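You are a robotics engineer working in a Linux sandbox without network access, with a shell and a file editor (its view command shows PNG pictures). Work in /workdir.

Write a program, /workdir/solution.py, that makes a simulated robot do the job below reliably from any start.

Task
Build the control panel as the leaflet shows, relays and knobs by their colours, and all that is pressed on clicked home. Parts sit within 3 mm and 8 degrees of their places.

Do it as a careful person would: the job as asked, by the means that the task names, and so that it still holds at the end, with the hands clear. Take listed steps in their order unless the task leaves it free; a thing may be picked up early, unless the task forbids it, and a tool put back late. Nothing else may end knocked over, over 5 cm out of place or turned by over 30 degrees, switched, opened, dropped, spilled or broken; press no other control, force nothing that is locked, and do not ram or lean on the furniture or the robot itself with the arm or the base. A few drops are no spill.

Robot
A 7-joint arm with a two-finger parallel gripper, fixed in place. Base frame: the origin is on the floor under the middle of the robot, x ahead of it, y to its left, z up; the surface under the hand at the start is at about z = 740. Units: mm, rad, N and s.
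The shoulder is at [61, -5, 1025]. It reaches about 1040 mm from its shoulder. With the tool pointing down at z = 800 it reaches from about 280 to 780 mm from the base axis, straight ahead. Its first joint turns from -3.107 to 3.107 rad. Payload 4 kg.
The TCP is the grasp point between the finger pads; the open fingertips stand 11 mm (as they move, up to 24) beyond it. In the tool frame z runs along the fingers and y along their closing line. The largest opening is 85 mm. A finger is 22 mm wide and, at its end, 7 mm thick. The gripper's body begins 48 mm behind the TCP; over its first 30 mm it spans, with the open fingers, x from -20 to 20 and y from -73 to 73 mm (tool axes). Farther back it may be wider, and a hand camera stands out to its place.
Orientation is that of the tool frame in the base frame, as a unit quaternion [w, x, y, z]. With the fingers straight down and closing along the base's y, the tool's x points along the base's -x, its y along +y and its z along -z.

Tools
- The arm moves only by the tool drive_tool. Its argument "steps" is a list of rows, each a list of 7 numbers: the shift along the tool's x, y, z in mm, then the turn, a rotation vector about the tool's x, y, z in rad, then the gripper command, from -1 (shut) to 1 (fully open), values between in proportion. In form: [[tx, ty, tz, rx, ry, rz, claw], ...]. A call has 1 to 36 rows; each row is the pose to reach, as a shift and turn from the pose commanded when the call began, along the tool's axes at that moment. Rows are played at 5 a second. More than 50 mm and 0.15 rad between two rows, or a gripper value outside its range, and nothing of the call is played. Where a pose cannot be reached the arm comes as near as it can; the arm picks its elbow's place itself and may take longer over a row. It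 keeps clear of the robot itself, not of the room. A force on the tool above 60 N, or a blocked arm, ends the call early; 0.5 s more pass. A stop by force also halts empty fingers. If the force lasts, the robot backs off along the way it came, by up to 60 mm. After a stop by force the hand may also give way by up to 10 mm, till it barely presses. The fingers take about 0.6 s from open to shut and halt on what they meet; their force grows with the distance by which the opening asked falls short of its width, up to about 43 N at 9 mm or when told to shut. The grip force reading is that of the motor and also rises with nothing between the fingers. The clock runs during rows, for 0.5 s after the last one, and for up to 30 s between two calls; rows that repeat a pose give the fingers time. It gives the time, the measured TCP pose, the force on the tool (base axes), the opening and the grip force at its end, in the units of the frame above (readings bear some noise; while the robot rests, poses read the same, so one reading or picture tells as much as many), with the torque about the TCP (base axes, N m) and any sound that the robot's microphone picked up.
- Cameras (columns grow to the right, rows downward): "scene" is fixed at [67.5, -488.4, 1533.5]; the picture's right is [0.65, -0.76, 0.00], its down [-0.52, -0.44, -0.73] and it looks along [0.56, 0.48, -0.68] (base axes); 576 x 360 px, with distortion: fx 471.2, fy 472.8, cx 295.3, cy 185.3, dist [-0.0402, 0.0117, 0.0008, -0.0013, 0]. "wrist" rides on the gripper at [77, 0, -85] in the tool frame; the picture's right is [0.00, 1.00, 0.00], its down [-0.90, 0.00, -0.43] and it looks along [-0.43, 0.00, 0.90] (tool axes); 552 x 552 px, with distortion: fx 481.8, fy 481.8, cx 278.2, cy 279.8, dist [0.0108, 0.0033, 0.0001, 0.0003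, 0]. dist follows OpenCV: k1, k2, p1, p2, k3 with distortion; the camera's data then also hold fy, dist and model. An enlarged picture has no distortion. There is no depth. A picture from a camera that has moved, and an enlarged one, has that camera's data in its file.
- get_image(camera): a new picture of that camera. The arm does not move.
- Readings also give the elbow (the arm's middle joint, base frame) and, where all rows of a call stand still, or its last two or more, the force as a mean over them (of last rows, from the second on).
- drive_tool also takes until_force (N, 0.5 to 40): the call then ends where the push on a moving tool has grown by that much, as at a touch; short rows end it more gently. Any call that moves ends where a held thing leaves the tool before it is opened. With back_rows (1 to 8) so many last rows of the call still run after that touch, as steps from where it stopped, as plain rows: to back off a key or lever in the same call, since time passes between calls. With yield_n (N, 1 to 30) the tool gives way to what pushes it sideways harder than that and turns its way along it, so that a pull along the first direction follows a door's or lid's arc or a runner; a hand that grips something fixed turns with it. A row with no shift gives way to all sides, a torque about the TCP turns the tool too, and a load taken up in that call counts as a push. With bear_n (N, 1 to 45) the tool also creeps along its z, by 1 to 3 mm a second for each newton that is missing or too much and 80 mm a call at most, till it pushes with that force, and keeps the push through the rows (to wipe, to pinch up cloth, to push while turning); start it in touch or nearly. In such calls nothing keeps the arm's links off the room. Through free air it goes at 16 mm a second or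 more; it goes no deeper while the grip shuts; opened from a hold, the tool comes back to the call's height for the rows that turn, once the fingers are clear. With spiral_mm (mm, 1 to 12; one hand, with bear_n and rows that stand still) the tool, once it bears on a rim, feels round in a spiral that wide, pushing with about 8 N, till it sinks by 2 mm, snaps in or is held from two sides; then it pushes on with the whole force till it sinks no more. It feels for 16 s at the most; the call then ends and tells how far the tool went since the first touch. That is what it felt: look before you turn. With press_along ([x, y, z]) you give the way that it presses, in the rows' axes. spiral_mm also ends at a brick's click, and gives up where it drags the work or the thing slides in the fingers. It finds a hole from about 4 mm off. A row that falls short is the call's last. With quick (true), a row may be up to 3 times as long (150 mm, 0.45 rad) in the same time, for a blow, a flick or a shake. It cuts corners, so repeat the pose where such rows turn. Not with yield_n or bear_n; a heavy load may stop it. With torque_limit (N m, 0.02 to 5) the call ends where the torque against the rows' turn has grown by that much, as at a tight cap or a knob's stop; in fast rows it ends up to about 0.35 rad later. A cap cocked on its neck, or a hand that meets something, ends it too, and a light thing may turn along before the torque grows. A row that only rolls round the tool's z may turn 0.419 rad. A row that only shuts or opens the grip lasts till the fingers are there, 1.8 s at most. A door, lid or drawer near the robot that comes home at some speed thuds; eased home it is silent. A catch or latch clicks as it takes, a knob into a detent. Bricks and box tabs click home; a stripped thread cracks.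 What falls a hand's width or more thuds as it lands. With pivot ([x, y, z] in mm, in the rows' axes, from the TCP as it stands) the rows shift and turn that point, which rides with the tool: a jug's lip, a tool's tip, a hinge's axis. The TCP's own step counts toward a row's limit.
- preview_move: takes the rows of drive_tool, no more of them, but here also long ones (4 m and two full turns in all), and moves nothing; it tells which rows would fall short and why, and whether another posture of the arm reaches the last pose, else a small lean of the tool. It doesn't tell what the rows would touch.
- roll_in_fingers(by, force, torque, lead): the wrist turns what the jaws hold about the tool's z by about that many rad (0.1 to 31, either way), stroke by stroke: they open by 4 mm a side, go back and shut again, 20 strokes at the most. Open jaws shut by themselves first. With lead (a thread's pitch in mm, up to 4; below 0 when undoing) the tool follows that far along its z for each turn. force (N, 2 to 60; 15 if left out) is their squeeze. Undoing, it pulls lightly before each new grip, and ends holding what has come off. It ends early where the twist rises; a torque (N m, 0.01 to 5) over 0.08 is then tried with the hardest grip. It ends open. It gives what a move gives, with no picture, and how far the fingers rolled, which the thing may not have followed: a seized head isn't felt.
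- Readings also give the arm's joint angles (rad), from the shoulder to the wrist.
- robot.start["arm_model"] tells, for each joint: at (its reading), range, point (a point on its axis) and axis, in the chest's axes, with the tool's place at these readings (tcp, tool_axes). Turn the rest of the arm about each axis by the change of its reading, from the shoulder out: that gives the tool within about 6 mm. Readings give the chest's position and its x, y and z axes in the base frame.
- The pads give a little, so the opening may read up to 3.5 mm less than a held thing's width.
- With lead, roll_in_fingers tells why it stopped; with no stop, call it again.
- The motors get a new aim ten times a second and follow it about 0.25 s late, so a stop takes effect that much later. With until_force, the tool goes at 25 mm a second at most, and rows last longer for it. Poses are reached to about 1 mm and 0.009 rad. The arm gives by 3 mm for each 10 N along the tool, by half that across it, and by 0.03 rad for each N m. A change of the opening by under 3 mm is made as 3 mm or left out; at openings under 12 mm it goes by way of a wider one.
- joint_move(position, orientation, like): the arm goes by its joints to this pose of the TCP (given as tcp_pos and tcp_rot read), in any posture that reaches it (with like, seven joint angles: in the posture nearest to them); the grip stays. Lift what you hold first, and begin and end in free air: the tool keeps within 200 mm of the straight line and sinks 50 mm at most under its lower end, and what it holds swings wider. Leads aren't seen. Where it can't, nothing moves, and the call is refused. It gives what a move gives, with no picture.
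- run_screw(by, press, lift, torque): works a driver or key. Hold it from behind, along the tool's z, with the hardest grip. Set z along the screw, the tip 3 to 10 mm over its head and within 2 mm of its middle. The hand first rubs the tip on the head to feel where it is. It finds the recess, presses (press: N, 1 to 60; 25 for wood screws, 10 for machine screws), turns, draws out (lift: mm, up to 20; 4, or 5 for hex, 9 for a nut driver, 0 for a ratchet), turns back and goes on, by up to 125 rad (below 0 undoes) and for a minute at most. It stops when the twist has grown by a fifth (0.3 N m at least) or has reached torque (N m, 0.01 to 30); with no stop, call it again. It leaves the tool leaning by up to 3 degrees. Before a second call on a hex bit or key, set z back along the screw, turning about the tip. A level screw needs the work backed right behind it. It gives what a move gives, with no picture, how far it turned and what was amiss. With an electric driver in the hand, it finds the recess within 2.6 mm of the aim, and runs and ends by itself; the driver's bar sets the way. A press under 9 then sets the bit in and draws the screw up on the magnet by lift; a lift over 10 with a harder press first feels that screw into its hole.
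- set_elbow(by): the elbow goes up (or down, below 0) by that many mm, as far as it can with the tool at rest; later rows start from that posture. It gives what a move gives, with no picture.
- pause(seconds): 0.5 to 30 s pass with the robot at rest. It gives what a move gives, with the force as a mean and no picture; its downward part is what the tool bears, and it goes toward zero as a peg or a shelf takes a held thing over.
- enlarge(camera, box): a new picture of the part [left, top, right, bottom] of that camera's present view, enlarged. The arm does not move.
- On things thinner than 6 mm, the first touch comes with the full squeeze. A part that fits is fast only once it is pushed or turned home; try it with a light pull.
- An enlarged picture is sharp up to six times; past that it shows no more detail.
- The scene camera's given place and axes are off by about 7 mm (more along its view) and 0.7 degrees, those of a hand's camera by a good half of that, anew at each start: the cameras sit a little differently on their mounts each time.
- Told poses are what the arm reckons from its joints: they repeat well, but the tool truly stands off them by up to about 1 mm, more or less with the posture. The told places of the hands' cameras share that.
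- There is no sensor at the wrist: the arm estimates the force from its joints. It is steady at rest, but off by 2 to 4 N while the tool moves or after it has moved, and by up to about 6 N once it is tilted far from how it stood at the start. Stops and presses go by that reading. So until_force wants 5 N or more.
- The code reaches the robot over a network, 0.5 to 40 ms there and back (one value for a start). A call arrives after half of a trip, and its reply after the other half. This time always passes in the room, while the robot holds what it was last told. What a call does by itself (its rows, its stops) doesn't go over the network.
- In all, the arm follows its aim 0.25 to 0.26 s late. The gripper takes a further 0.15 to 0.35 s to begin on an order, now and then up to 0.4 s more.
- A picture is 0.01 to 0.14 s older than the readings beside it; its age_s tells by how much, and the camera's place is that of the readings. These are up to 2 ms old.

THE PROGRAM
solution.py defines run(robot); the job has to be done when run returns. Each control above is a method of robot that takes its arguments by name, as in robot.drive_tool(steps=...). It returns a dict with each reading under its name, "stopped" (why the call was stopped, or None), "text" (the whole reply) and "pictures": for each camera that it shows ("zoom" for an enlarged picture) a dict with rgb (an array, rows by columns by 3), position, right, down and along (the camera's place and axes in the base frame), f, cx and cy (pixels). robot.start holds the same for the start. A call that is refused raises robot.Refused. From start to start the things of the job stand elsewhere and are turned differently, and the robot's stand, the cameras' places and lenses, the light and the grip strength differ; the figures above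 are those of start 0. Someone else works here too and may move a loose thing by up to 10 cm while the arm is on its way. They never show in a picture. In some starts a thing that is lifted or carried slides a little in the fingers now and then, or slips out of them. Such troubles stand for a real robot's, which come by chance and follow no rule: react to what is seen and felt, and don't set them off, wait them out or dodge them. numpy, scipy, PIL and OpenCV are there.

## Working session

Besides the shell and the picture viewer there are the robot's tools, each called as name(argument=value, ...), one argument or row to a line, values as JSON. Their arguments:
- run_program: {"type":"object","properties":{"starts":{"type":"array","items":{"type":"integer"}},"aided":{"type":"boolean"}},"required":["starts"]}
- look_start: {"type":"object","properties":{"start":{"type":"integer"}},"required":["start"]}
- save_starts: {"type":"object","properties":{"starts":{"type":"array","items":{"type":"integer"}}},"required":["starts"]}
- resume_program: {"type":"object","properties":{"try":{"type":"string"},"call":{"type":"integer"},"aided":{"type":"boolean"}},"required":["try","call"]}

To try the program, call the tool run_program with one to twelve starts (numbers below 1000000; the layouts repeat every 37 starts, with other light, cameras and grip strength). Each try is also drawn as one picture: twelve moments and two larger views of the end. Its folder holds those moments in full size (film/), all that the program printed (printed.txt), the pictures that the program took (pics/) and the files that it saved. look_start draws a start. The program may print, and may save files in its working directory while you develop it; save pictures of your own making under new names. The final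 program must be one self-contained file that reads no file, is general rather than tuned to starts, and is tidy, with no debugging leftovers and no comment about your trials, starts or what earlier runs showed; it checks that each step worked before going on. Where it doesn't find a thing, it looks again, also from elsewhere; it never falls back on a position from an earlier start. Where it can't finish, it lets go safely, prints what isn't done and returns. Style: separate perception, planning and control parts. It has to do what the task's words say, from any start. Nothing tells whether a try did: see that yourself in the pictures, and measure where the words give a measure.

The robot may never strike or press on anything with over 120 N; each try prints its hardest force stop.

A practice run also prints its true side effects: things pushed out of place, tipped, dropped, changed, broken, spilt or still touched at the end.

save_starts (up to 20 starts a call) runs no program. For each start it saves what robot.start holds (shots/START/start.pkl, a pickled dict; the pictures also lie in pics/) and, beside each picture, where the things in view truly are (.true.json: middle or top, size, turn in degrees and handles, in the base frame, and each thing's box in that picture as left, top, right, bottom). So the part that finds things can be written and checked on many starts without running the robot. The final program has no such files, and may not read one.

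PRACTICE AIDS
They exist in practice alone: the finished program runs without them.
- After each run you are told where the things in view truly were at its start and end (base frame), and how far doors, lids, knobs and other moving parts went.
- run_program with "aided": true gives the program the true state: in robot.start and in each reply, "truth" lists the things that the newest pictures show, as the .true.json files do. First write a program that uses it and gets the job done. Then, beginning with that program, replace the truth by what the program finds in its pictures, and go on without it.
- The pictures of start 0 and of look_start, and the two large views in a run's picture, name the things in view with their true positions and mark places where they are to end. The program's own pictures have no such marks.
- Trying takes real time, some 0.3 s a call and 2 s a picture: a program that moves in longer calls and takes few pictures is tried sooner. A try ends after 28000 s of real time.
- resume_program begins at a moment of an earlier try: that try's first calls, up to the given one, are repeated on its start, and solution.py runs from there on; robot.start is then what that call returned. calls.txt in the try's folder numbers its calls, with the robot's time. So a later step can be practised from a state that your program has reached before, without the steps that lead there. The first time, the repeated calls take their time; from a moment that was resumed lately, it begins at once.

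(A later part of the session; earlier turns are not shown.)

```bash
cd /workdir && cat src/c_vision.py src/d_scene.py
```

```text
# ======================================================================================
# Perception: pictures and model fitting
# ======================================================================================

class View:
    """An undistorted picture and the pose of its camera."""

    def __init__(self, picture, mount=np.eye(4), screens=Boxes()):
        self.focal = picture["f"]
        self.matrix = np.array([[self.focal, 0, picture["cx"]], [0, picture.get("fy", self.focal), picture["cy"]], Z])
        self.rgb = picture["rgb"]
        self.size = np.array(self.rgb.shape[1::-1])
        if picture.get("dist") is not None:
            maps = cv2.initUndistortRectifyMap(
                self.matrix, np.array(picture["dist"]), None, self.matrix, self.rgb.shape[1::-1], cv2.CV_32FC1)
            self.rgb = cv2.remap(self.rgb, *maps, cv2.INTER_CUBIC, borderMode=cv2.BORDER_REPLICATE)
        self.smooth = cv2.GaussianBlur(self.rgb.astype(np.float32), (0, 0), 0.8)
        axes = np.array([picture["right"], picture["down"], picture["along"]]).T
        self.told = pose(turn(turn_of(axes)), picture["position"])
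        self.frame = self.told @ mount
        self.screens = screens

    @property
    def eye(self):
        return self.frame[:3, 3]

    def project(self, points):
        local = (points - self.eye) @ self.frame[:3, :3] @ self.matrix.T
        return local[..., :2] / local[..., 2:].clip(1e-3)

    def rays(self, pixels):
        return unit(np.insert(np.asarray(pixels, float), 2, 1, -1) @ (self.frame[:3, :3] @ inv(self.matrix)).T)

    def on_level(self, pixels, height):
        rays = self.rays(pixels)
        return self.eye + rays * (height - self.eye[2]) / rays[..., 2:].clip(None, -1e-3)

    def pixel_size(self, point):
        return abs((point - self.eye) @ self.frame[:3, 2]) / self.focal

    def frames(self, points, border=3):
        pixels = self.project(points)
        return ((pixels >= border) & (pixels < self.size - border - 1)).all(-1)

    def shows(self, points):
        return self.frames(points) & ~self.screens.hide(points, self.eye)

    def sample(self, points, image=None):
        """The picture's values where the points appear."""
        image = self.smooth if image is None else image
        pixels = self.project(points).astype(np.float32)
        if not pixels.size:
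            return np.zeros(points.shape[:-1] + image.shape[2:], np.float32)
        values = cv2.remap(image, pixels.reshape(len(pixels), -1, 2), None, cv2.INTER_LINEAR,
                           borderMode=cv2.BORDER_REPLICATE)
        return values.reshape(points.shape[:-1] + image.shape[2:])

    def cover(self, boxes):
        """The mask of the pixels that the boxes cover."""
        columns, rows = (np.arange(1.5, size, 4) for size in self.size)
        mask = boxes.hide(self.eye + 3000 * self.rays(grid(columns, rows)[:, :2]), self.eye)
        return cv2.resize(mask.reshape(len(columns), -1).T.astype(np.float32), tuple(self.size)) > 0.5

    def edges_of(self, model, frame):
        """The model's edge points in view, their outward normals across the sight line, and which are outline."""
        points, tangents, outward, outline = model.edges(apply(inv(frame), self.eye))
        points = apply(frame, points)
        across = unit(np.cross(tangents @ frame[:3, :3].T, self.eye - points))
        across *= np.where((across * (outward @ frame[:3, :3].T)).sum(1) < 0, -1, 1)[:, None]
        seen = self.shows(points)
        return points[seen], across[seen], outline[seen]

    def find_edges(self, points, across, reach, mix=None):
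        """Looks for an edge within reach of each point; gives its distance and its strength."""
        pixel = self.pixel_size(points.mean(0))
        step = max(pixel / 2, reach / 20)
        offsets = np.arange(-int(reach / step) - 3, int(reach / step) + 4) * step
        along = unit(np.cross(across, self.eye - points)) * max(pixel, 0.5)
        lines = points[:, None] + offsets[:, None] * across[:, None]
        left, middle, right = (self.sample(lines + k * along[:, None]) for k in (-1, 0, 1))
        profiles = (left + middle + right) / 3
        slopes, askew = (norm(change, axis=2) / np.sqrt(3) if mix is None else change @ mix for change in (
            (profiles[:, :-2] - profiles[:, 2:]) * pixel / (2 * step), (left - right)[:, 2:-2] * pixel / max(2 * pixel, 1)))
        before, here, after = slopes[:, :-2], slopes[:, 1:-1], slopes[:, 2:]
        offsets = offsets[2:-2]
        peaks = np.where((here >= before) & (here >= after), here - 1.5 * abs(askew), 0)
        best = np.arange(len(points)), (np.sqrt(peaks.clip(0)) / (1 + (offsets / reach) ** 2)).argmax(1)
        bend = np.minimum(before[best] - 2 * here[best] + after[best], -1e-6)
        return offsets[best[1]] + step * (0.5 * (before[best] - after[best]) / bend).clip(-1, 1), peaks[best].clip(0)


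FAINT_EDGE = 1.2  # grey levels per pixel
LOOSELY = np.diag([0.1, 0.1, 0.1, 2.0, 2.0, 2.0])


def fit(model, frame, views, reaches, stiffness=LOOSELY):
    """Draws a model onto the edges in the views; `stiffness` ties its shift and turn to the first guess."""
    total = np.zeros(6)
    for reach in reaches:
        slopes, offsets, weights = [], [], []
        for view in views:
            points, across, outline = view.edges_of(model, frame)
            if len(points):
                pixel = view.pixel_size(frame[:3, 3])
                offset, strength = view.find_edges(points, across, max(reach, 1.5 * pixel), model.mix)
                slopes.append(np.hstack([across, np.cross(points - frame[:3, 3], across)]))
                offsets.append(offset)
                weights.append((strength / FAINT_EDGE - 0.5).clip(0, 2) * np.where(outline, 1, 0.3) / (0.2 + pixel))
        if not slopes:
            break
        slopes, offsets, weights = np.vstack(slopes), np.concatenate(offsets), np.concatenate(weights)
        change, tie = np.zeros(6), stiffness.T @ stiffness
        spin = np.append(np.zeros(3), 1e4 * model.symmetric * frame[:3, 2])
        for scale in (1.0, 0.5, 0.3, 0.25):
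            weighted = slopes.T * weights / (1 + ((offsets - slopes @ change) / (scale * reach)) ** 2)
            change = np.linalg.solve(weighted @ slopes + tie + np.outer(spin, spin), weighted @ offsets - tie @ total)
        total += change
        frame = pose(turn(change[3:]) @ frame[:3, :3], frame[:3, 3] + change[:3])
    return frame


def edge_support(model, frame, views):
    """The share of the model's edges that the views confirm, allowing for a slight shift of each view."""
    confirmed = count = 0.0
    for view in views:
        points, across, outline = view.edges_of(model, frame)
        if len(points):
            tolerance = 0.25 + 0.6 * view.pixel_size(frame[:3, 3])
            offset, strength = view.find_edges(points, across, 3 * tolerance, model.mix)
            weight = np.where(outline, 1, 0.3)
            pull = across.T * outline * (strength > FAINT_EDGE) * (abs(offset) < 2.5 * tolerance)
            offset = offset - across @ np.linalg.solve(pull @ across + 3 * np.eye(3), pull @ offset).clip(-0.6, 0.6)
            close = np.exp(-0.5 * (offset / np.where(outline, tolerance, 1.6 * tolerance)) ** 4)
            confirmed += (weight * close * (strength / FAINT_EDGE - 0.3).clip(0, 1)).sum()
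            count += weight.sum()
    return confirmed / max(count, 10)


def gradients(image, blur):
    image = cv2.GaussianBlur(image, (0, 0), max(blur, 0.5))
    return cv2.Sobel(image, cv2.CV_32F, 1, 0, scale=1 / 8), cv2.Sobel(image, cv2.CV_32F, 0, 1, scale=1 / 8)


def evidence(view, near, region, spread):
    """Four channels for `scan`: the lie of the picture's edges, and the way out of a region (0 to 1)."""
    pixel = view.pixel_size(near)
    gx, gy = gradients(view.smooth, 0.25 / pixel)
    lie = np.dstack([(gx * gx - gy * gy).mean(2), 2 * (gx * gy).mean(2)])
    lie /= norm(lie, axis=2, keepdims=True) + (1.5 * FAINT_EDGE) ** 2
    lie = cv2.GaussianBlur(lie, (0, 0), 0.7 * spread / pixel)
    out = np.dstack(gradients(region.astype(np.float32), spread / pixel)) * np.float32(-2.5 * spread / pixel)
    return np.dstack([lie, out / (norm(out, axis=2, keepdims=True) + 0.5)])


def scan(model, frame, shifts, views, evidences):
    """Tries the model at all shifts from a pose; gives the best score and its pose."""
    scores, count = np.zeros(len(shifts)), 0.0
    for view, channels in zip(views, evidences):
        points, across, outline = view.edges_of(model, frame)
        if len(points):
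            c, s = unit(view.project(points + 0.1 * across) - view.project(points)).T
            weight = np.where(outline, 1, 0.3)
            wanted = np.stack([(c * c - s * s) * weight, 2 * c * s * weight, c * outline, s * outline], -1)
            scores += np.einsum("psc,pc->s", view.sample(points[:, None] + shifts, channels), wanted)
            count += weight.sum()
    return scores.max() / max(count, 10), shifted(frame, shifts[scores.argmax()])



# ======================================================================================
# Perception: the board, the hand camera's mount and the leaflet
# ======================================================================================

FIRMLY = np.diag([0.1, 0.1, 0.1, 20.0, 20.0, 20.0])
ON_FLOOR = np.diag([0.1, 0.1, 100.0, 2000.0, 2000.0, 2.0])
LEVEL = np.diag([0.1, 0.1, 1e3, 1e5, 1e5, 20.0])


def largest_patch(mask):
    """The pixels of a mask's largest connected patch, as a mask."""
    closed = cv2.morphologyEx(mask.astype(np.uint8), cv2.MORPH_CLOSE, np.ones((7, 7)))
    count, labels, stats, _ = cv2.connectedComponentsWithStats(closed)
    return labels == (1 + stats[1:, cv2.CC_STAT_AREA].argmax() if count > 1 else 1)


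def oblong(points):
    """The pose of the level rectangle round the points, with y along its length and x away from the robot."""
    corners = cv2.boxPoints(cv2.minAreaRect(points[:, :2].astype(np.float32)))
    short = min(np.diff(corners, axis=0), key=norm)
    return pose(turn(np.arctan(short[1] / (short[0] + 1e-9)) * Z), (*corners.mean(0), points[0, 2]))


def green_oblong(view, height):
    """The board's rough pose from its green, or None."""
    red, green, blue = view.smooth.transpose(2, 0, 1)
    pixels = np.argwhere(largest_patch((green > 1.3 * red) & (green > 1.25 * blue)))[:, ::-1]
    return oblong(view.on_level(pixels, height)) @ pose(at=-18 * Z) if len(pixels) > 300 else None


def yawed(frame, by):
    return [pose(turn(angle * Z) @ frame[:3, :3], frame[:3, 3]) for angle in by]


def find_marks(marks, guesses, view, radius, depth):
    """Finds a flat thing near one of the guessed poses; gives its pose and its edge support."""
    region = view.smooth @ marks.mix / 100
    middle = guesses[0][:3, 3]
    ways = np.array([X, Y, unit(view.eye - middle)])
    for step, count in ((2.5 + radius / 60, 4), (1.0, 3)):
        side, deep = np.arange(-radius, radius + 0.1, step), np.arange(-depth, depth + 0.1, 3 * step)
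        channels = [evidence(view, middle, region, 0.8 * step)]
        found = [scan(marks, guess, grid(side, side, [d]) @ ways, [view], channels) for guess in guesses for d in deep]
        guesses = [frame for _, frame in sorted(found, key=lambda hit: -hit[0])[:count]]
        radius, depth = 3, 3
    fitted = [fit(marks, guess, [view], (4, 3, 2, 1.5, 1, 0.7, 0.7), FIRMLY) for guess in guesses]
    support = [edge_support(marks, frame, [view]) for frame in fitted]
    return fitted[int(np.argmax(support))], max(support)


def solve_mount(views, boards):
    """From the board's pose as each view shows it: the camera's offset on its mount, the board's pose, the misfit."""
    rims = pose(at=25 * Z)
    seen = [inv(view.frame) @ board @ rims for view, board in zip(views, boards)]

    def board_at(x):
        return pose(turn(x[9] * Z), x[6:9])

    def misfit(x):
        errors = [inv(board_at(x) @ rims) @ view.told @ twist(x[:6]) @ s for view, s in zip(views, seen)]
        return np.concatenate([[*e[:3, 3] / 0.3, *turn_of(e) / 0.0015] for e in errors] + [x[:3] / 10])

    found = least_squares(misfit, [*np.zeros(6), *boards[0][:3, 3], turn_of(boards[0])[2]], loss="soft_l1", x_scale="jac")
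    return twist(found.x[:6]), board_at(found.x), found.fun.std()


def read_colours(view, points, kinds):
    """The kinds in the order in which their colours are drawn at the points, or None if that is not clear."""
    drawn = np.median(view.sample(points), 1) / np.percentile(view.smooth, 85, axis=(0, 1))
    known = np.array([np.average(COLOURS[kind.colour][:2], axis=0, weights=(3, 1)) for kind in kinds])
    unlike = norm(unit(drawn)[:, None] - unit(known), axis=2)
    orders = sorted((unlike[range(len(kinds)), order].sum(), order) for order in itertools.permutations(range(len(kinds))))
    (best, order), (second, _) = orders[:2]
    return [kinds[k] for k in order] if best < 0.2 * len(kinds) and second - best > 0.1 else None
```

```bash
cd /workdir && cat src/e_parts.py src/m_kinematics.py
```

```text
# ======================================================================================
# Perception: the loose parts
# ======================================================================================

@dataclass(eq=False)
class Thing:
    kind: Kind
    frame: np.ndarray
    score: float = 1.0
    handled: int = 0

    @property
    def at(self):
        return self.frame[:3, 3]

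    @property
    def body(self):
        return self.kind.body.moved(self.frame)

    def overlaps(self, other):
        return self.kind.body.clearance(self.frame[None], other.body).min() < -4


class Bench:
    """What is known of the work place."""

    def __init__(self, board):
        self.board = board
        self.loose, self.fitted = [], []
        self.leaflet = self.plate_rest = Boxes()

    def plates(self):
        return [thing for thing in self.loose + self.fitted if thing.kind is FACEPLATE]

    def floors(self):
        """The flat tops on which a part may lie."""
        return sum((plate.body[:1] for plate in self.plates()), (NEXT_TABLE + TABLE + MAT + BOARD_SLABS).moved(self.board))

    def level(self, points):
        """The height of the floor under each point."""
        floors = self.floors()
        local = (points - floors.frames[:, None, :3, 3]) * [1, 1, 0] @ floors.frames[:, :3, :3]
        tops = floors.frames[:, 2, 3] + floors.halves[:, 2]
        return np.where((abs(local) <= floors.halves[:, None])[..., :2].all(2), tops[:, None], tops.min()).max(0)

    def on_panel(self, thing):
        return self.level(thing.at[None])[0] > self.board[2, 3] + 5

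    def ground(self, middle, half):
        """A grid of points on the floors round a place."""
        xs, ys = (np.arange(-h, h + 0.1, 3) for h in half)
        points = grid(xs, ys) @ self.board[:3, :3].T + middle
        points[:, 2] = self.level(points)
        return points.reshape(len(xs), len(ys), 3)

    def obstacles(self, but=()):
        fixed = (KEEP_OUT + NEXT_TABLE + TABLE + MAT + BOARD_SLABS + BOARD_FITTINGS).moved(self.board)
        return sum((thing.body for thing in self.loose + self.fitted if thing not in but),
                   fixed + self.leaflet + self.plate_rest)


def likeness_table(matt, glare, darkest):
    """How like a colour each cell of a 64 x 64 x 64 cube of balanced pixel values is."""
    shades, shares = np.meshgrid(np.linspace(darkest, 1.15, 40), np.linspace(0, 1, 12))
    samples = shades.reshape(-1, 1) * (matt + shares.reshape(-1, 1) * np.subtract(glare, matt))
    cells = grid(*[(np.arange(64) + 0.5) / 32] * 3)
    distance, nearest = cKDTree(samples).query(cells, distance_upper_bound=0.5)
    spread = np.append(0.02 + 0.025 * samples.mean(1) + 0.08 * np.ptp(samples, axis=1), 1)[nearest]
    return np.exp(-0.5 * (distance / spread) ** 2).astype(np.float32)


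LIKENESS = {name: likeness_table(*colour) for name, colour in COLOURS.items()}


class BenchView(View):
    """A view of the bench, balanced by the colours of the mat and the table."""

    def __init__(self, picture, mount, screens, bench, white):
        super().__init__(picture, mount, screens)
        self.open = ~self.cover(screens.grown(2) + bench.leaflet.grown(3))
        work = sum((plate.body[:1] for plate in bench.plates()), posts([(0, 0)], 63, 113, 22).moved(bench.board))
        self.plain = self.open & self.cover(TABLE.moved(bench.board)) & ~self.cover(work.grown(2))
        on_mat = self.cover(Boxes(shifted(MAT.frames[0], 5 * Z), MAT.halves - [2, 2, 4.9]).moved(bench.board))
        on_table = ~self.cover(MAT.grown(2).moved(bench.board))
        ground = (self.smooth / np.where(on_mat[..., None], np.float32(COLOURS["mat"][0]), 1))[self.plain][::11]
        ground = ground[ground[:, 0] < 1.4 * ground[:, 1]]
        self.white = np.median(ground, 0) if len(ground) > 4000 else white
        self.cells = (self.smooth * (32 / self.white)).clip(0, 63).astype(np.int32) @ np.int32([4096, 64, 1])
        mat, table, wood = (LIKENESS[name][self.cells] for name in ("mat", "table", "wood"))
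        self.foreign = self.open * (1 - np.maximum.reduce([mat * ~on_table, table * ~on_mat, wood * ~(on_mat | on_table)]))
        self.channels = {}

    def tint(self, colour):
        """For each pixel, from 0 to 1: it has that colour (any, for None) and not that of the ground."""
        return LIKENESS[colour][self.cells] * self.foreign if colour else self.foreign

    def evidence(self, colour, near):
        if colour not in self.channels:
            self.channels = {colour: evidence(self, near, self.tint(colour), 1.3)}
        return self.channels[colour]


def sightings(colour, views, ground, everywhere):
    """The places above a grid of ground points where the views show a patch of the colour, best first.

    Only the plain mat and table count as its background, unless `everywhere` is set.
    """
    points = ground + np.array([9, 18, 30])[:, None, None, None] * Z
    total, count = np.zeros((2, *points.shape[:3]))
    for view in views:
        counted = (view.open if everywhere else view.plain).astype(np.float32)
        size = 3.5 / view.pixel_size(view.on_level(view.size / 2, ground[0, 0, 2]))
        maps = cv2.GaussianBlur(np.dstack([view.tint(colour) * counted, counted]), (0, 0), size)
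        seen = view.sample(np.concatenate(points), maps).reshape(*total.shape, 2) * view.frames(points)[..., None]
        total, count = total + seen[..., 0], count + seen[..., 1]
    strength = cv2.GaussianBlur((total / count.clip(0.7)).max(0), (0, 0), 1)
    peaks = (strength > 0.2) & (strength == cv2.dilate(strength, np.ones((7, 7))))
    return ground[peaks][np.argsort(-strength[peaks])]


def stances(kind):
    """The rotations in which a part rests on a flat top."""
    if kind.round:
        return [np.eye(3), turn(np.pi * X), *turn(np.outer(angles(20), Z)) @ turn(np.pi / 2 * Y)]
    return [turn(a * Z) @ turn(np.pi / 2 * axis) for axis in (X, Y, Z) for a in angles(12, np.pi)]


def any_stances(kind):
    """Rotations in all directions, for a part that leans on something."""
    k = np.arange(130 if kind.round else 65) + 0.5
    rise = 1 - k / 65
    axes = heading(2.39996 * k) * np.sqrt(1 - rise ** 2)[:, None] + np.outer(rise, Z)
    return [swing(Z, axis) @ turn(a * Z) for axis in axes for a in angles(1 if kind.round else 9, np.pi)]


def rest_height(kind, rotation):
    """How far the part's middle lies above its lowest point."""
    corners = kind.model.vertices if kind.round else kind.body.corners()
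    return -(corners @ rotation[2, :3]).min()


def colour_share(kind, frame, views):
    """How much of a part's outline has its colour, as a share of what is enough."""
    points = apply(frame, grid(*[np.linspace(-0.7, 0.7, 4)] * 2, np.linspace(-0.9, 0.9, 5)) * kind.half)
    colour = None if kind is FUSE and frame[2, 2] < -0.95 else kind.colour  # on its head it shows mostly bare metal
    shares = [view.sample(points[view.shows(points)], view.tint(colour)) for view in views]
    return min(1.0, sum(share.sum() for share in shares) / max(20, sum(map(len, shares))) / 0.3)


def rated(kind, frame, views):
    return Thing(kind, frame, edge_support(kind.model, frame, views) * colour_share(kind, frame, views))


def locate(kind, near, views, bench, radius, leaning=False):
    """The best fit of a kind of part near a place, or None where no view shows that place."""
    views = sorted((view for view in views if view.shows(near[None] + 10 * Z)[0]), key=lambda view: view.pixel_size(near))[:3]
    if not views:
        return None
    evidences = [view.evidence(kind.colour, near) for view in views]
    side = np.arange(-radius, radius + 0.1, 3 if leaning else 2)
    shifts = grid(side, side, (0, 3, 6, 9) if leaning else (0,))
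    floor = bench.level(near[None])[0]
    shifts[:, 2] += bench.level(near + shifts) - floor
    hits = [scan(kind.model, pose(rotation, (*near[:2], floor + rest_height(kind, rotation))), shifts, views, evidences)
            for rotation in (any_stances(kind) if leaning else stances(kind))]
    hits.sort(key=lambda hit: -hit[0])
    frames = [fit(kind.model, frame, views, (2.5, 1.5, 1, 0.7), LOOSELY if leaning else ON_FLOOR)
              for _, frame in hits[:8 if leaning else 4]]
    return max((rated(kind, frame, views) for frame in frames), key=lambda thing: thing.score)


def find_parts(kinds, views, bench, ground, sought=None):
    """The parts that the views show on a grid of ground points; `kinds` has an entry for each one expected.

    All are looked for by their colour on the plain ground, the sought kind on any ground, fuses also by shape alone.
    """
    found, kept = [], []
    searches = [(kind, kind.colour, False) for kind in SMALL_KINDS] + [(FUSE, None, False)]
    for kind, colour, everywhere in searches + ([(sought, sought.colour, True)] if sought else []):
        if kind in kinds:
            sure = [thing for thing in found if thing.score > 0.8]
            places = [place for place in sightings(colour, views, ground, everywhere)
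                      if all(norm((place - thing.at)[:2]) > thing.kind.half.max() + 3 for thing in sure)]
            found += filter(None, (locate(kind, place, views, bench, kind.half.max() * 0.8 + 2) for place in places[:14]))
    for thing in sorted(found, key=lambda thing: -thing.score - 0.005 * thing.kind.half.max()):
        lacking = sum(other.kind is thing.kind and other.score > 0.65 for other in kept) < kinds.count(thing.kind)
        if thing.score > (0.15 if lacking else 0.45) and not any(map(thing.overlaps, kept + bench.fitted)):
            leaning = thing.score < 0.65 and locate(thing.kind, thing.at, views, bench, 6, leaning=True)
            if leaning and leaning.score - 0.2 > thing.score:  # with its greater freedom it fits more by chance
                thing = Thing(thing.kind, leaning.frame, leaning.score - 0.2)
            kept.append(thing)
    return [thing for thing in kept if thing.score > 0.35]


def badge_vote(kind, frame, view):
    """Above 0 where the view shows the part's badge in its place, below 0 where it shows that end to be plain."""
    end, half_x, half_y = kind.badge
    points, outward = (circle(0, 0, end * kind.half[2], half_x) if kind.round
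                       else rectangle(0, 0, end * kind.half[2], half_x, half_y, corner=1, spacing=0.7))
    seen = view.shows(apply(frame, points))
    facing = end * frame[:3, 2] @ unit(view.eye - apply(frame, points.mean(0)))
    if facing < 0.15 or seen.mean() < 0.5:
        return 0.0
    inside, outside = (np.log(view.sample(apply(frame, points[seen] + k * outward[seen])) + 20) for k in (-1.3, 1.3))
    return facing * min(abs((inside - outside).mean(0)).max() / 0.04 - 1, 2)


def measure(kind, near, views, bench, radius=8.0):
    """Fits a part in close views from several sides, lying flat or leaning, and tells its ends apart."""
    best = locate(kind, near, views, bench, radius)
    if best is None or colour_share(kind, best.frame, views) < 0.5:
        return None
    others = [rated(kind, fit(kind.model, best.frame, views, (3, 2.5, 2, 1.5, 1, 0.7)), views)]
    if max(best.score, others[0].score) < 0.8:
        others.append(locate(kind, best.at, views, bench, 6, leaning=True))
    other = max(filter(None, others), key=lambda thing: thing.score)
    best, stiffness = (other, LOOSELY) if other.score > best.score + 0.07 else (best, ON_FLOOR)
    flipped = rated(kind, fit(kind.model, best.frame @ FLIP, views, (2, 1, 0.7), stiffness), views)
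    return max(best, flipped, key=lambda thing: thing.score + (
        0.15 * sum(badge_vote(kind, thing.frame, view) for view in views) if kind.badge else 0))


def find_faceplate(views, bench, ground):
    """The faceplate, where the views show it on a grid of ground points, or None."""
    points = ground * [1, 1, 0] + (bench.board[2, 3] + 10) * Z
    seen = [view.frames(points) * view.sample(points, view.open.astype(np.float32)) for view in views]
    coral = sum(share * view.sample(points, view.tint("coral")) for share, view in zip(seen, views))
    patch = points[largest_patch(coral > 0.3 * sum(seen).clip(1))]
    if len(patch) < 1000:
        return None
    guess = oblong(patch) @ pose(at=8 * Z)
    outline = apply(guess, FACEPLATE.model.points)
    clearest = max(views, key=lambda view: view.shows(outline).mean() - 0.1 * view.pixel_size(guess[:3, 3]))
    frame, _ = find_marks(FACEPLATE.model, yawed(guess, (0, np.pi)), clearest, 14, 9)
    frame = fit(FACEPLATE.model, frame, views, (3, 2, 1, 0.7), FIRMLY)
    return Thing(FACEPLATE, frame, edge_support(FACEPLATE.model, frame, views))


def follow_up(thing, view):
    """A resting part as one more view shows it; a flat view tells nothing of its distance."""
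    sight = unit(view.eye - thing.at)
    stiffness = np.vstack([LEVEL if thing.kind is FACEPLATE else ON_FLOOR, [*sight * 100 * (sight[2] < 0.6), 0, 0, 0]])
    frame = fit(thing.kind.model, thing.frame, [view], (2.5, 1.5, 1, 0.7), stiffness)
    return Thing(thing.kind, frame, edge_support(thing.kind.model, frame, [view]))


def in_fingers(thing, tool, view, way, guesses):
    """A held part as the view shows it, where it can only have slid that way and turned between the pads."""
    stiffness = np.zeros((6, 6))
    stiffness[:3, :3] = 30 * np.eye(3) - 29.5 * np.outer(way, way)
    stiffness[3:, 3:] = 5000 * np.eye(3) - 4950 * np.outer(tool[:3, 1], tool[:3, 1])
    frames = [fit(thing.kind.model, shifted(thing.frame, by * way), [view], (2, 1.5, 1, 0.7), stiffness) for by in guesses]
    return max((Thing(thing.kind, frame, edge_support(thing.kind.model, frame, [view])) for frame in frames),
               key=lambda seen: seen.score - 0.02 * norm(seen.at - thing.at))

# ======================================================================================
# Planning: the arm and the hand
# ======================================================================================

CAMERA = pose(np.array([[0, 1, 0], [-0.9026, 0, -0.4305], [-0.4305, 0, 0.9026]]).T, (77.3, -0.3, -85.7))
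DOWN = np.diag([1.0, -1.0, -1.0])  # fingers down, with the camera on the far side
SIGHT = 0.33  # the camera's clearest line of sight leans this far from the fingers' direction
WIDEST = 85.2


def finger_reach(gap):
    """How far the fingertips stand beyond the TCP."""
    return np.sqrt(55 ** 2 - ((gap - 14) / 2) ** 2) - 31


def hand(gap, closing_to=None):
    """The hand in the tool frame, as it sweeps from one opening to a smaller one. The pads come first."""
    out, tip = gap / 2, finger_reach(gap)
    inner, far = (out, tip) if closing_to is None else (closing_to / 2, max(tip, finger_reach(closing_to)))
    finger = [(11, inner, out + 7.5, tip - 38, far), (8, out + 7, out + 13, tip - 40, tip - 6),
              (20, inner, out + 31, tip - 55, tip - 38), (20, 0, min(out + 50, 73), -90, tip - 55)]
    return Boxes.spanning(*[(-x, x, side * y0, side * y1, z0, z1) for x, y0, y1, z0, z1 in finger for side in (1, -1)],
                          (-42, 42, -45, 45, -350, -85), (-60, -41, -19, 19, -120, -84),
                          (42, 99, -12, 12, -120, -86), (40, 85, -46, 46, -170, -140))


class Kinematics:
    """The arm as a shoulder, an elbow that points up, and a wrist."""

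    LOW = np.array([-2.6, -0.4, -1.0, 0.2, -2.0, 0.3, -2.85])
    HIGH = np.array([2.6, 1.75, 1.0, 2.43, 2.0, 1.97, 2.85])

    def __init__(self, start):
        model, chest = start["arm_model"], pose(np.array(start["chest axes"]).T, start["chest position"])
        self.readings = np.array(model["at"])
        self.points, self.axes = apply(chest, model["point"]), unit(np.array(model["axis"]) @ chest[:3, :3].T)
        self.tool = chest @ pose(np.array(model["tool_axes"]).T, model["tcp"])
        links = [link[0] for link in self.links(np.zeros((1, 7)))]
        joints = [apply(link, point) for link, point in zip(links, self.points)]
        self.shoulder, self.offset = np.array([*joints[0][:2], joints[1][2]]), joints[5][1] - joints[0][1]
        self.lengths = np.diff([joints[1][2], joints[3][2], joints[5][2], (links[-1] @ self.tool)[2, 3]])

    def links(self, joints):
        turns = [turn(np.outer(change, axis)) for change, axis in zip((joints - self.readings).T, self.axes)]
        return list(itertools.accumulate((pose(r, point - r @ point) for r, point in zip(turns, self.points)), np.matmul))

    def forward(self, joints):
        return self.links(joints)[-1] @ self.tool

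    def inverse(self, tools):
        """The joint angles for tool poses, and their margin to the working range (below 0: out of reach)."""
        upper, fore, last = self.lengths
        x, y, z = (tools[:, :3, 3] - last * tools[:, :3, 2] - self.shoulder).T
        out = np.sqrt((x * x + y * y - self.offset ** 2).clip(1))
        bend = ((out ** 2 + z * z - upper ** 2 - fore ** 2) / (2 * upper * fore)).clip(-1, 1)
        q1, q4 = np.arctan2(y, x) - np.arctan2(self.offset, out), np.arccos(bend)
        q2 = np.arctan2(out, z) - np.arctan2(fore * np.sin(q4), upper + fore * bend)
        wrist = turn(np.outer(-q2 - q4, Y)) @ turn(np.outer(-q1, Z)) @ tools[:, :3, :3]
        joints = np.stack([q1, q2, 0 * q1, q4, -np.arctan2(wrist[:, 1, 2], wrist[:, 0, 2]),
                           np.arccos(wrist[:, 2, 2].clip(-1, 1)), np.arctan2(wrist[:, 2, 1], wrist[:, 2, 0])], 1)
        return joints, np.minimum(joints - self.LOW, self.HIGH - joints).min(1)

    def within_reach(self, tools):
        """The poses, shifted level so that the wrist is neither too near the shoulder nor too far from it."""
        upper, fore, last = self.lengths
        wrists = tools[:, :3, 3] - last * tools[:, :3, 2] - self.shoulder
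        limits = [np.sqrt((upper ** 2 + fore ** 2 + 2 * upper * fore * np.cos(bend) - wrists[:, 2] ** 2).clip(0))
                  for bend in (self.HIGH[3], self.LOW[3])]
        out = norm(wrists[:, :2], axis=1)
        return shifted(tools, wrists * [1, 1, 0] * (out.clip(*limits) / out - 1)[:, None])
```

```bash
cd /workdir && cat src/n_planner.py src/r_arm.py
```

```text
# ======================================================================================
# Planning: views, grips and routes
# ======================================================================================

STAND_OFF = 35.0        # the hand comes in and draws back this far along its fingers
STEEPEST = 1.12         # the hand's largest lean from upright
ROOM = np.array([1, 1, 1, 1, 2, 2, 3, 3, 6, 6, 6, 6])  # what each box of the hand needs round it


@dataclass
class Move:
    """Take a thing, and either fit it or set it down."""
    thing: Thing
    grip: np.ndarray    # the tool in the part's frame
    width: float
    opening: float
    goal: np.ndarray    # the part's pose at the end
    fits: bool
    cost: float


def backed(tools, by=STAND_OFF):
    return tools @ pose(at=-by * Z)


def grip_faces(thing):
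    """For each closing line in the part's frame: the width, points on the gripped face, and whether it is flat."""
    kind, up = thing.kind, thing.frame[2, :3]
    if kind.round:
        line = np.outer(np.arange(*np.add(kind.hold or (-kind.half[2], kind.half[2]), (0.5, 0))), Z)
        yield from ((closing, 2 * kind.half[0], line, False) for closing in heading(angles(24) + np.arctan2(up[1], up[0])))
    for axis in [2] if kind.round else [0] if kind is FACEPLATE else range(3):
        face = grid(*[[0] if k == axis else np.linspace(1.5 - half, half - 1.5, int(half)) for k, half in enumerate(kind.half)])
        face = face[norm(face, axis=1) < kind.half[0] - 2] if kind.round else face
        yield from ((sign * np.eye(3)[axis], 2 * kind.half[axis], face, True) for sign in (1, -1))


def askew_faces(thing):
    """The same for any level closing line; a part that is gripped askew may turn to suit the pads."""
    vertices = thing.kind.model.vertices
    for closing in heading(angles(36)) @ thing.frame[:3, :3]:
        out = vertices @ closing
        touched = vertices[out < out.min() + 0.3].mean(0), vertices[out > out.max() - 0.3].mean(0)
        yield closing, np.ptp(out).round(), np.linspace(*touched, 3), False


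def grips(thing, faces):
    """Ways to take a thing from above: tool poses in its frame, widths, and costs for a poor hold."""
    up, found = thing.frame[2, :3], []
    depth, side, _ = grid([2, 3, 4, 5, 6, 7, 8, 9, 10, 11, 12, 14, 16, 18, 21, 25], [0, -2, 2, -4, 4, -7, 7, -10, 10, -13, 13]).T
    for closing, width, face, flat in faces:
        if abs(closing @ up) > 0.6:
            continue
        for along in turn(np.outer(np.arange(-8, 9) * np.pi / 24, closing)) @ unit((closing @ up) * closing - up):
            across = np.cross(closing, along)
            x, z = face @ across, face @ along
            middle, tip = x.mean() + side, z.min() + depth
            off = abs(x - middle[:, None])
            sideways = 0 if flat else norm(along[:2])  # a round side rolls out of a shallow grip
            inside = np.minimum((tip[:, None] - z - 0.2 - sideways) / (1.5 + 2 * sideways), (10.8 - off) / 1.5).clip(0, 1)
            length = 1.2 * np.sqrt(inside.sum(1)) if flat else inside.sum(1)
            good = (length > 2.5) & (-along @ up > np.cos(STEEPEST))
            share = inside[good] / inside[good].sum(1, keepdims=True)
            cost = (10 / length[good] + 0.7 * ((share * off[good]).sum(1) / 11) ** 2 + 0.02 * norm(share @ face, axis=1)
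                    + 0.03 * abs(side[good]) + 12 * (closing @ up) ** 2 + (flat and thing.kind.round))
            at = np.outer(middle[good], across) + np.outer(tip[good] - finger_reach(width), along)
            found.append((pose(np.array([across, closing, along]).T, at), np.full(good.sum(), width), cost))
    return [np.concatenate(column) for column in zip(*found)]


def raising_grips(frames, lean=0.65):
    """About where the hand has to be to stand up parts that lie in these poses."""
    yaws = turn(np.outer(np.arctan2(frames[:, 1, 2], frames[:, 0, 2]), Z))
    return backed(pose(yaws @ turn(lean * Y) @ DOWN, frames[:, :3, 3]), 28)


def tightness(room):
    return np.where(room > 0, 1.5 * np.exp(-room.clip(0)), np.inf)


def floor_room(shape, up, heights):
    """The room that the hand has over a floor; `up` is in the tool's axes, `heights` are the TCP's."""
    lowest = up @ shape.frames[:, :3, 3].T - abs(up) @ shape.halves.T
    return (heights[:, None] + lowest - ROOM).min(1)


class Planner:
    def __init__(self, kinematics, bench):
        self.kinematics, self.bench = kinematics, bench

    def strain(self, tools):
        """The cost of the arm's posture at each pose; infinite out of reach."""
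        joints, margin = self.kinematics.inverse(tools)
        cost = np.exp(-margin.clip(0) / 0.12) + 0.05 * abs(joints[:, 6]) + 0.1 * abs(joints[:, 4])
        return np.where(margin > 0, cost, np.inf)

    def visit(self, tools, opening, width, obstacles):
        """The cost of working the fingers at each pose; infinite where the hand cannot come, or go up."""
        cost = np.max([self.strain(poses) for poses in (tools, backed(tools), shifted(tools, 30 * Z))], 0)
        room = np.where(np.isfinite(cost), 9.0, -1.0)
        for shape, back in ((hand(opening, width), 0), (hand(opening), STAND_OFF / 2), (hand(opening), STAND_OFF)):
            free = room > 0
            room[free] = np.minimum(room[free], (shape.clearance(backed(tools[free], back), obstacles, 10) - ROOM).min(1))
        return cost + tightness(room)

    def free_spots(self, thing, count=5):
        """Clear places on the mat where the arm can work from all sides."""
        spots = apply(self.bench.board @ MAT.frames[0], grid(*[np.arange(40 - h, h - 39, 15) for h in MAT.halves[0, :2]], [5]))
        others = self.bench.obstacles(but=[thing])
        others = others[others.corners()[..., 2].max(1) > spots[0, 2] + 3]
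        room = posts([(0, 0)], 1, 1, 20).clearance(pose(at=spots), others, 90)[:, 0]
        inside = (MAT.halves[0, :2] - abs(apply(inv(self.bench.board @ MAT.frames[0]), spots)[:, :2])).min(1)
        radius = norm((spots - self.kinematics.shoulder)[:, :2], axis=1)
        cost = (6 * np.exp((thing.kind.half.max() - room) / 25) + 4 * np.exp(-inside / 35) + ((radius - 480) / 130) ** 2
                + norm(spots - thing.at, axis=1) / 500 + norm(spots - self.bench.board[:3, 3], axis=1) / 1000)
        chosen = []
        for k in np.argsort(cost):
            if len(chosen) < count and all(norm(spots[k] - spots[other]) > 50 for other in chosen):
                chosen.append(k)
        return spots[chosen], cost[chosen] - cost.min()

    def best_move(self, thing, options, ups, seat=None, ignore=()):
        """The best of the grips, where each leaves the part with the direction in `ups` upward."""
        (poses, widths, hold), kind = options, thing.kind
        tools, others = thing.frame @ poses, self.bench.obstacles(but=[thing, *ignore])
        tool_ups = (ups[:, None] @ poses[:, :3, :3])[:, 0]
        leans = np.arccos((-np.array([tools[:, 2, 2], tool_ups[:, 2]])).clip(-1, 1))
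        cost = np.where(leans[1] < STEEPEST, hold + (1.5 if seat is None else 6) * (leans ** 2).sum(0), np.inf)
        base = norm(ups[:, :2], axis=1) * kind.half[0] + abs(ups[:, 2]) * kind.half[2] if kind.round else abs(ups) @ kind.half
        drop = kind.drop * (ups @ thing.frame[2, :3] < 0.7)
        heights = (ups * poses[:, :3, 3]).sum(1) + base + (drop if seat is None else -kind.sunk - 0.5)
        floor = thing.at[2] - kind.half[2] if kind is FACEPLATE else self.bench.level(thing.at[None])[0]
        moves = []
        for width, slack in itertools.product(np.unique(widths), (12, 5)):
            shape, mine = hand(width + slack, width), np.flatnonzero((widths == width) & np.isfinite(cost))
            rough = (cost[mine] + tightness(floor_room(shape, tools[mine, 2, :3], tools[mine, 2, 3] - floor))
                     + tightness(floor_room(shape, tool_ups[mine], heights[mine])))
            mine, rough = mine[np.isfinite(rough)], rough[np.isfinite(rough)]
            if not len(mine) or rough.min() + 6 / slack > min((move.cost for move in moves), default=np.inf):
                continue
            rough += self.strain(tools[mine])
            order = mine[np.argsort(rough)[:np.isfinite(rough).sum()]]
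            for batch in np.split(order, [300, 1000, 3000, 7000, 15000])[:-1]:
                taking = cost[batch] + self.visit(tools[batch], width + slack, width, others) if len(batch) else np.zeros(0)
                ranked = np.argsort(taking)[:np.isfinite(taking).sum()]
                found = []
                for k in np.concatenate([ranked[:8], ranked[8::len(ranked) // 8 + 1]]):
                    goals, extra = self.goals(kind, ups[batch[k]], drop[batch[k]], seat, others)
                    total = extra + self.visit(goals @ poses[batch[k]], width + 8, width, others) + taking[k] + 6 / slack
                    if np.isfinite(total.min()):
                        found.append(Move(thing, poses[batch[k]], width, width + slack, goals[total.argmin()],
                                          seat is not None, total.min()))
                moves += found
                if found:
                    break
        return min(moves, key=lambda move: move.cost, default=None)

    def goals(self, kind, up, drop, seat, obstacles):
        """The poses in which a part may end, and their costs: in its seat, or else on a free spot with `up` upward."""
        if seat is not None:
            count = 24 if kind.round else 1 if kind is FACEPLATE else 2
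            return seat @ pose(turn(np.outer(angles(count), Z))), np.zeros(count)
        (spots, costs), stance = self.spots, swing(up, Z)
        goals = pose(turn(np.outer(angles(16), Z)) @ stance, spots[:, None] + (rest_height(kind, stance) + drop) * Z)
        goals, costs = goals.reshape(-1, 4, 4), costs.repeat(16)
        if abs(up[2]) < 0.5:
            width = 2 * kind.half[:2].max()
            costs = costs + 2 * self.visit(raising_grips(goals), width + 12, width, obstacles).clip(0, 3)
        return goals, costs

    def next_move(self, thing, seat, ignore=()):
        """Fits the part if it stands ready; else brings it a step nearer to that. Without a seat, moves it away."""
        if thing.kind.reversible and thing.frame[2, 2] < 0:
            thing.frame = thing.frame @ FLIP
        options, self.spots = grips(thing, grip_faces(thing)), self.free_spots(thing)
        back = -options[0][:, :3, 2]
        upright = np.where(thing.kind.reversible & (back[:, 2:] < 0), -Z, Z)
        if seat is not None:
            straight = back[:, 2] > (0.7 if thing.kind is FACEPLATE else 0.985)
            move = self.best_move(thing, [column[straight] for column in options], upright[straight], seat, ignore)
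            if move and (move.cost < 7 or thing.kind is FACEPLATE or thing.handled > 2):
                return move
        across = np.cross(options[0][:, :3, 1], Z)
        lying = unit(back * [1, 1, 0] + 1e-6 * across)
        if not thing.kind.round:
            lying = np.sign(lying) * np.eye(3)[abs(lying).argmax(1)]
        for ups in (upright, lying, -upright):
            move = self.best_move(thing, options, ups, None, ignore)
            if move or thing.kind is FACEPLATE:
                return move
        options = grips(thing, askew_faces(thing))
        return self.best_move(thing, options, np.tile(thing.frame[2, :3], (len(options[0]), 1)), None, ignore)

    def viewpoint(self, target, side, distance, joints, shape, ignore=()):
        """A tool pose from which the hand's camera sees the target, from as near that side as it can."""
        sides = np.vstack([side, Z] + [np.sin(tilt) * heading(angles(16)) + np.cos(tilt) * Z for tilt in (0.2, 0.4, 0.6, 0.8, 1.0)])
        rolls = turn(np.outer(angles(16), Z)) @ turn(-SIGHT * Y) @ DOWN
        rotations = np.concatenate([swing(Z, each) @ rolls for each in sides])
        sides = sides.repeat(len(rolls), 0)
        tools = pose(rotations, target + distance * sides - rotations @ CAMERA[:3, 3])
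        way = abs(self.kinematics.inverse(tools)[0] - joints).sum(1)
        cost = 4 * norm(sides - side, axis=1) + 0.7 * self.strain(tools) + 0.2 * way
        obstacles = self.bench.obstacles(but=ignore)
        cost += 3 * obstacles.hide(target + distance * sides, target + 3 * Z)
        for batch in np.array_split(np.argsort(cost)[:np.isfinite(cost).sum()], 20):
            clear = shape.clearance(tools[batch], obstacles, 30).min(1) >= 30
            if clear.any():
                return tools[batch[clear][0]]
        raise Trouble("there is no place to look from")

    def route(self, joints, start, end, shape, obstacles, margin=14.0):
        """Waypoints from one pose to another: up as far as needed, across, and down."""
        goal = self.kinematics.inverse(end[None])[0][0]
        count = int(max(norm(end[:3, 3] - start[:3, 3]) / 10, abs(goal - joints).sum() / 0.1)) + 2
        shares = np.linspace(0, 1, count)[:, None]
        swung = self.kinematics.forward(joints + shares * (goal - joints))
        swung[[0, -1]] = start, end
        straight = start[:3, 3] + shares * (end[:3, 3] - start[:3, 3])
        at_ends = shape.clearance(swung[[0, -1]], obstacles, margin)
        lowest = straight[:, 2].min()
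        for rise, bow in sorted(itertools.product(range(0, 330, 12), (0, 0.5, 1)), key=lambda way: way[0] + 100 * way[1]):
            across = pose(swung[:, :3, :3], straight + bow * (swung[:, :3, 3] - straight) * [1, 1, 0])
            across[:, 2, 3] = np.maximum(straight[:, 2], lowest + rise)
            across = self.kinematics.within_reach(across)
            postures, room = self.kinematics.inverse(across)
            if room.min() < min(room[0], 0) - 0.08 or abs(np.diff(postures, axis=0)).max() > 0.5:
                continue
            if shape.clearance(across, obstacles, margin).min() < margin:
                continue
            legs = between(start, across[0], 6), between(end, across[-1], 6)
            if all((shape.clearance(leg, obstacles, 2) > np.minimum(gaps, 1) - 1).all() for leg, gaps in zip(legs, at_ends)):
                return [across[:1], across[1:], end[None]]
        raise Trouble("there is no free way")


# ======================================================================================
# Control: the arm and its camera
# ======================================================================================

GIVE = 0.5  # how far the arm gives under a push, for each newton


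class Arm:
    """The robot's controls, in terms of poses in the base frame."""

    def __init__(self, robot):
        self.robot, self.opening, self.clicks = robot, WIDEST, 0
        self.lens, self.mount = robot.start["pictures"]["wrist"], np.eye(4)
        self.note(robot.start)

    def note(self, reply):
        self.tool = pose(Rotation.from_quat(np.roll(reply["tcp_rot"], -1)).as_matrix(), reply["tcp_pos"])
        self.joints, self.gap = np.array(reply["joint angles"]), reply["finger_gap"]
        self.force = np.array(reply.get("mean force", reply["contact_force"]))
        self.clicks += bool(re.search("heard:.*(snap|click)", reply["text"]))
        return reply["stopped"]

    def drive(self, poses, origin=None, **options):
        """Plays the poses as rows; gives the reason why they were stopped, or None."""
        steps = inv(self.tool if origin is None else origin) @ np.array(poses)
        claw = np.full((len(steps), 1), np.clip(2 * self.opening / WIDEST - 1, -1, 1))
        rows = np.hstack([steps[:, :3, 3], turn_of(steps), claw]).tolist()
        try:
            return self.note(self.robot.drive_tool(steps=rows, **options))
        except self.robot.Refused as refusal:
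            raise Trouble(f"a move was refused: {refusal}") from refusal

    def follow(self, legs, stride=45.0):
        """Goes through free air along lists of waypoints, and comes to rest."""
        rows = [self.tool]
        for leg in legs:
            fine = np.concatenate([rows[-1:]] + [between(a, b, 2, 0.006) for a, b in zip([rows[-1], *leg], leg)])
            taken = np.cumsum(np.maximum(norm(np.diff(fine[:, :3, 3], axis=0), axis=1) / stride,
                                         norm(turn_of(fine[1:] @ inv(fine[:-1])), axis=1) / 0.135))
            rows += list(fine[1 + np.searchsorted(taken, np.linspace(0, taken[-1], int(taken[-1]) + 2)[1:] - 1e-9)])
        rows += rows[-1:] * 2
        for first in range(1, len(rows), 36):
            stopped = self.drive(rows[first:first + 36], rows[first - 1])
            if stopped:
                raise Trouble(stopped)

    def take_posture(self, tool, joints):
        """Goes by the joints to a pose in free air; says whether it got there."""
        orientation = np.roll(Rotation.from_matrix(tool[:3, :3]).as_quat(), 1)
        try:
            self.note(self.robot.joint_move(position=tool[:3, 3].tolist(), orientation=orientation.tolist(), like=joints.tolist()))
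        except self.robot.Refused:
            return False
        return abs(self.joints - joints).max() < 0.8

    def settle(self, target):
        for _ in range(2):
            if norm(target[:3, 3] - self.tool[:3, 3]) > 0.3 or norm(turn_of(target @ inv(self.tool))) > 0.005:
                self.drive(between(self.tool, target, 10))

    def feel_to(self, target, force=8.0, stride=4.0):
        """Goes slowly toward a pose until it touches something; gives how far short of it the tool stays."""
        stopped = self.drive(between(self.tool, target, stride)[:36], until_force=force)
        if stopped and "as was asked" not in stopped:
            raise Trouble(stopped)
        return norm(target[:3, 3] - self.tool[:3, 3]) if stopped else 0.0

    def press(self, force, till_click=False):
        """Pushes down step by step, up to that force or a click, and eases off again.

        The arm gives outward under load, so it aims a little inward.
        """
        way = -Z - 0.22 * unit(self.tool[:3, 3] * [1, 1, 0])
        clicks, height, sent = self.clicks, self.tool[2, 3], 0.0
        while sent < 45 and self.force[2] < force - 1.5 and not (till_click and self.clicks > clicks):
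            step = min(GIVE * (force - self.force[2]), 3.5)
            if self.drive([shifted(self.tool, share * step * way) for share in (0.5, 1, 1, 1)]):
                return
            sent += step
        self.drive(between(self.tool, shifted(self.tool, (height - self.tool[2, 3] - sent) * way), 4))

    def set_opening(self, opening):
        self.opening = opening
        self.drive([self.tool] * 3)

    def picture(self, target=None, half=55.0):
        """A picture of the hand's camera: whole, or enlarged to so many mm round a target."""
        if target is None:
            return self.robot.get_image(camera="wrist")["pictures"]["wrist"]
        local = apply(inv(self.tool @ CAMERA @ self.mount), target)
        scale, size = self.lens["f"] / local[2], np.array(self.lens["rgb"].shape[1::-1])
        reach = int(np.clip(half * scale, 46, size.min() // 2))
        middle = (local[:2] * scale + (self.lens["cx"], self.lens["cy"])).astype(int).clip(reach, size - reach)
        return self.robot.enlarge(camera="wrist", box=[*(middle - reach).tolist(), *(middle + reach).tolist()])["pictures"]["zoom"]
```

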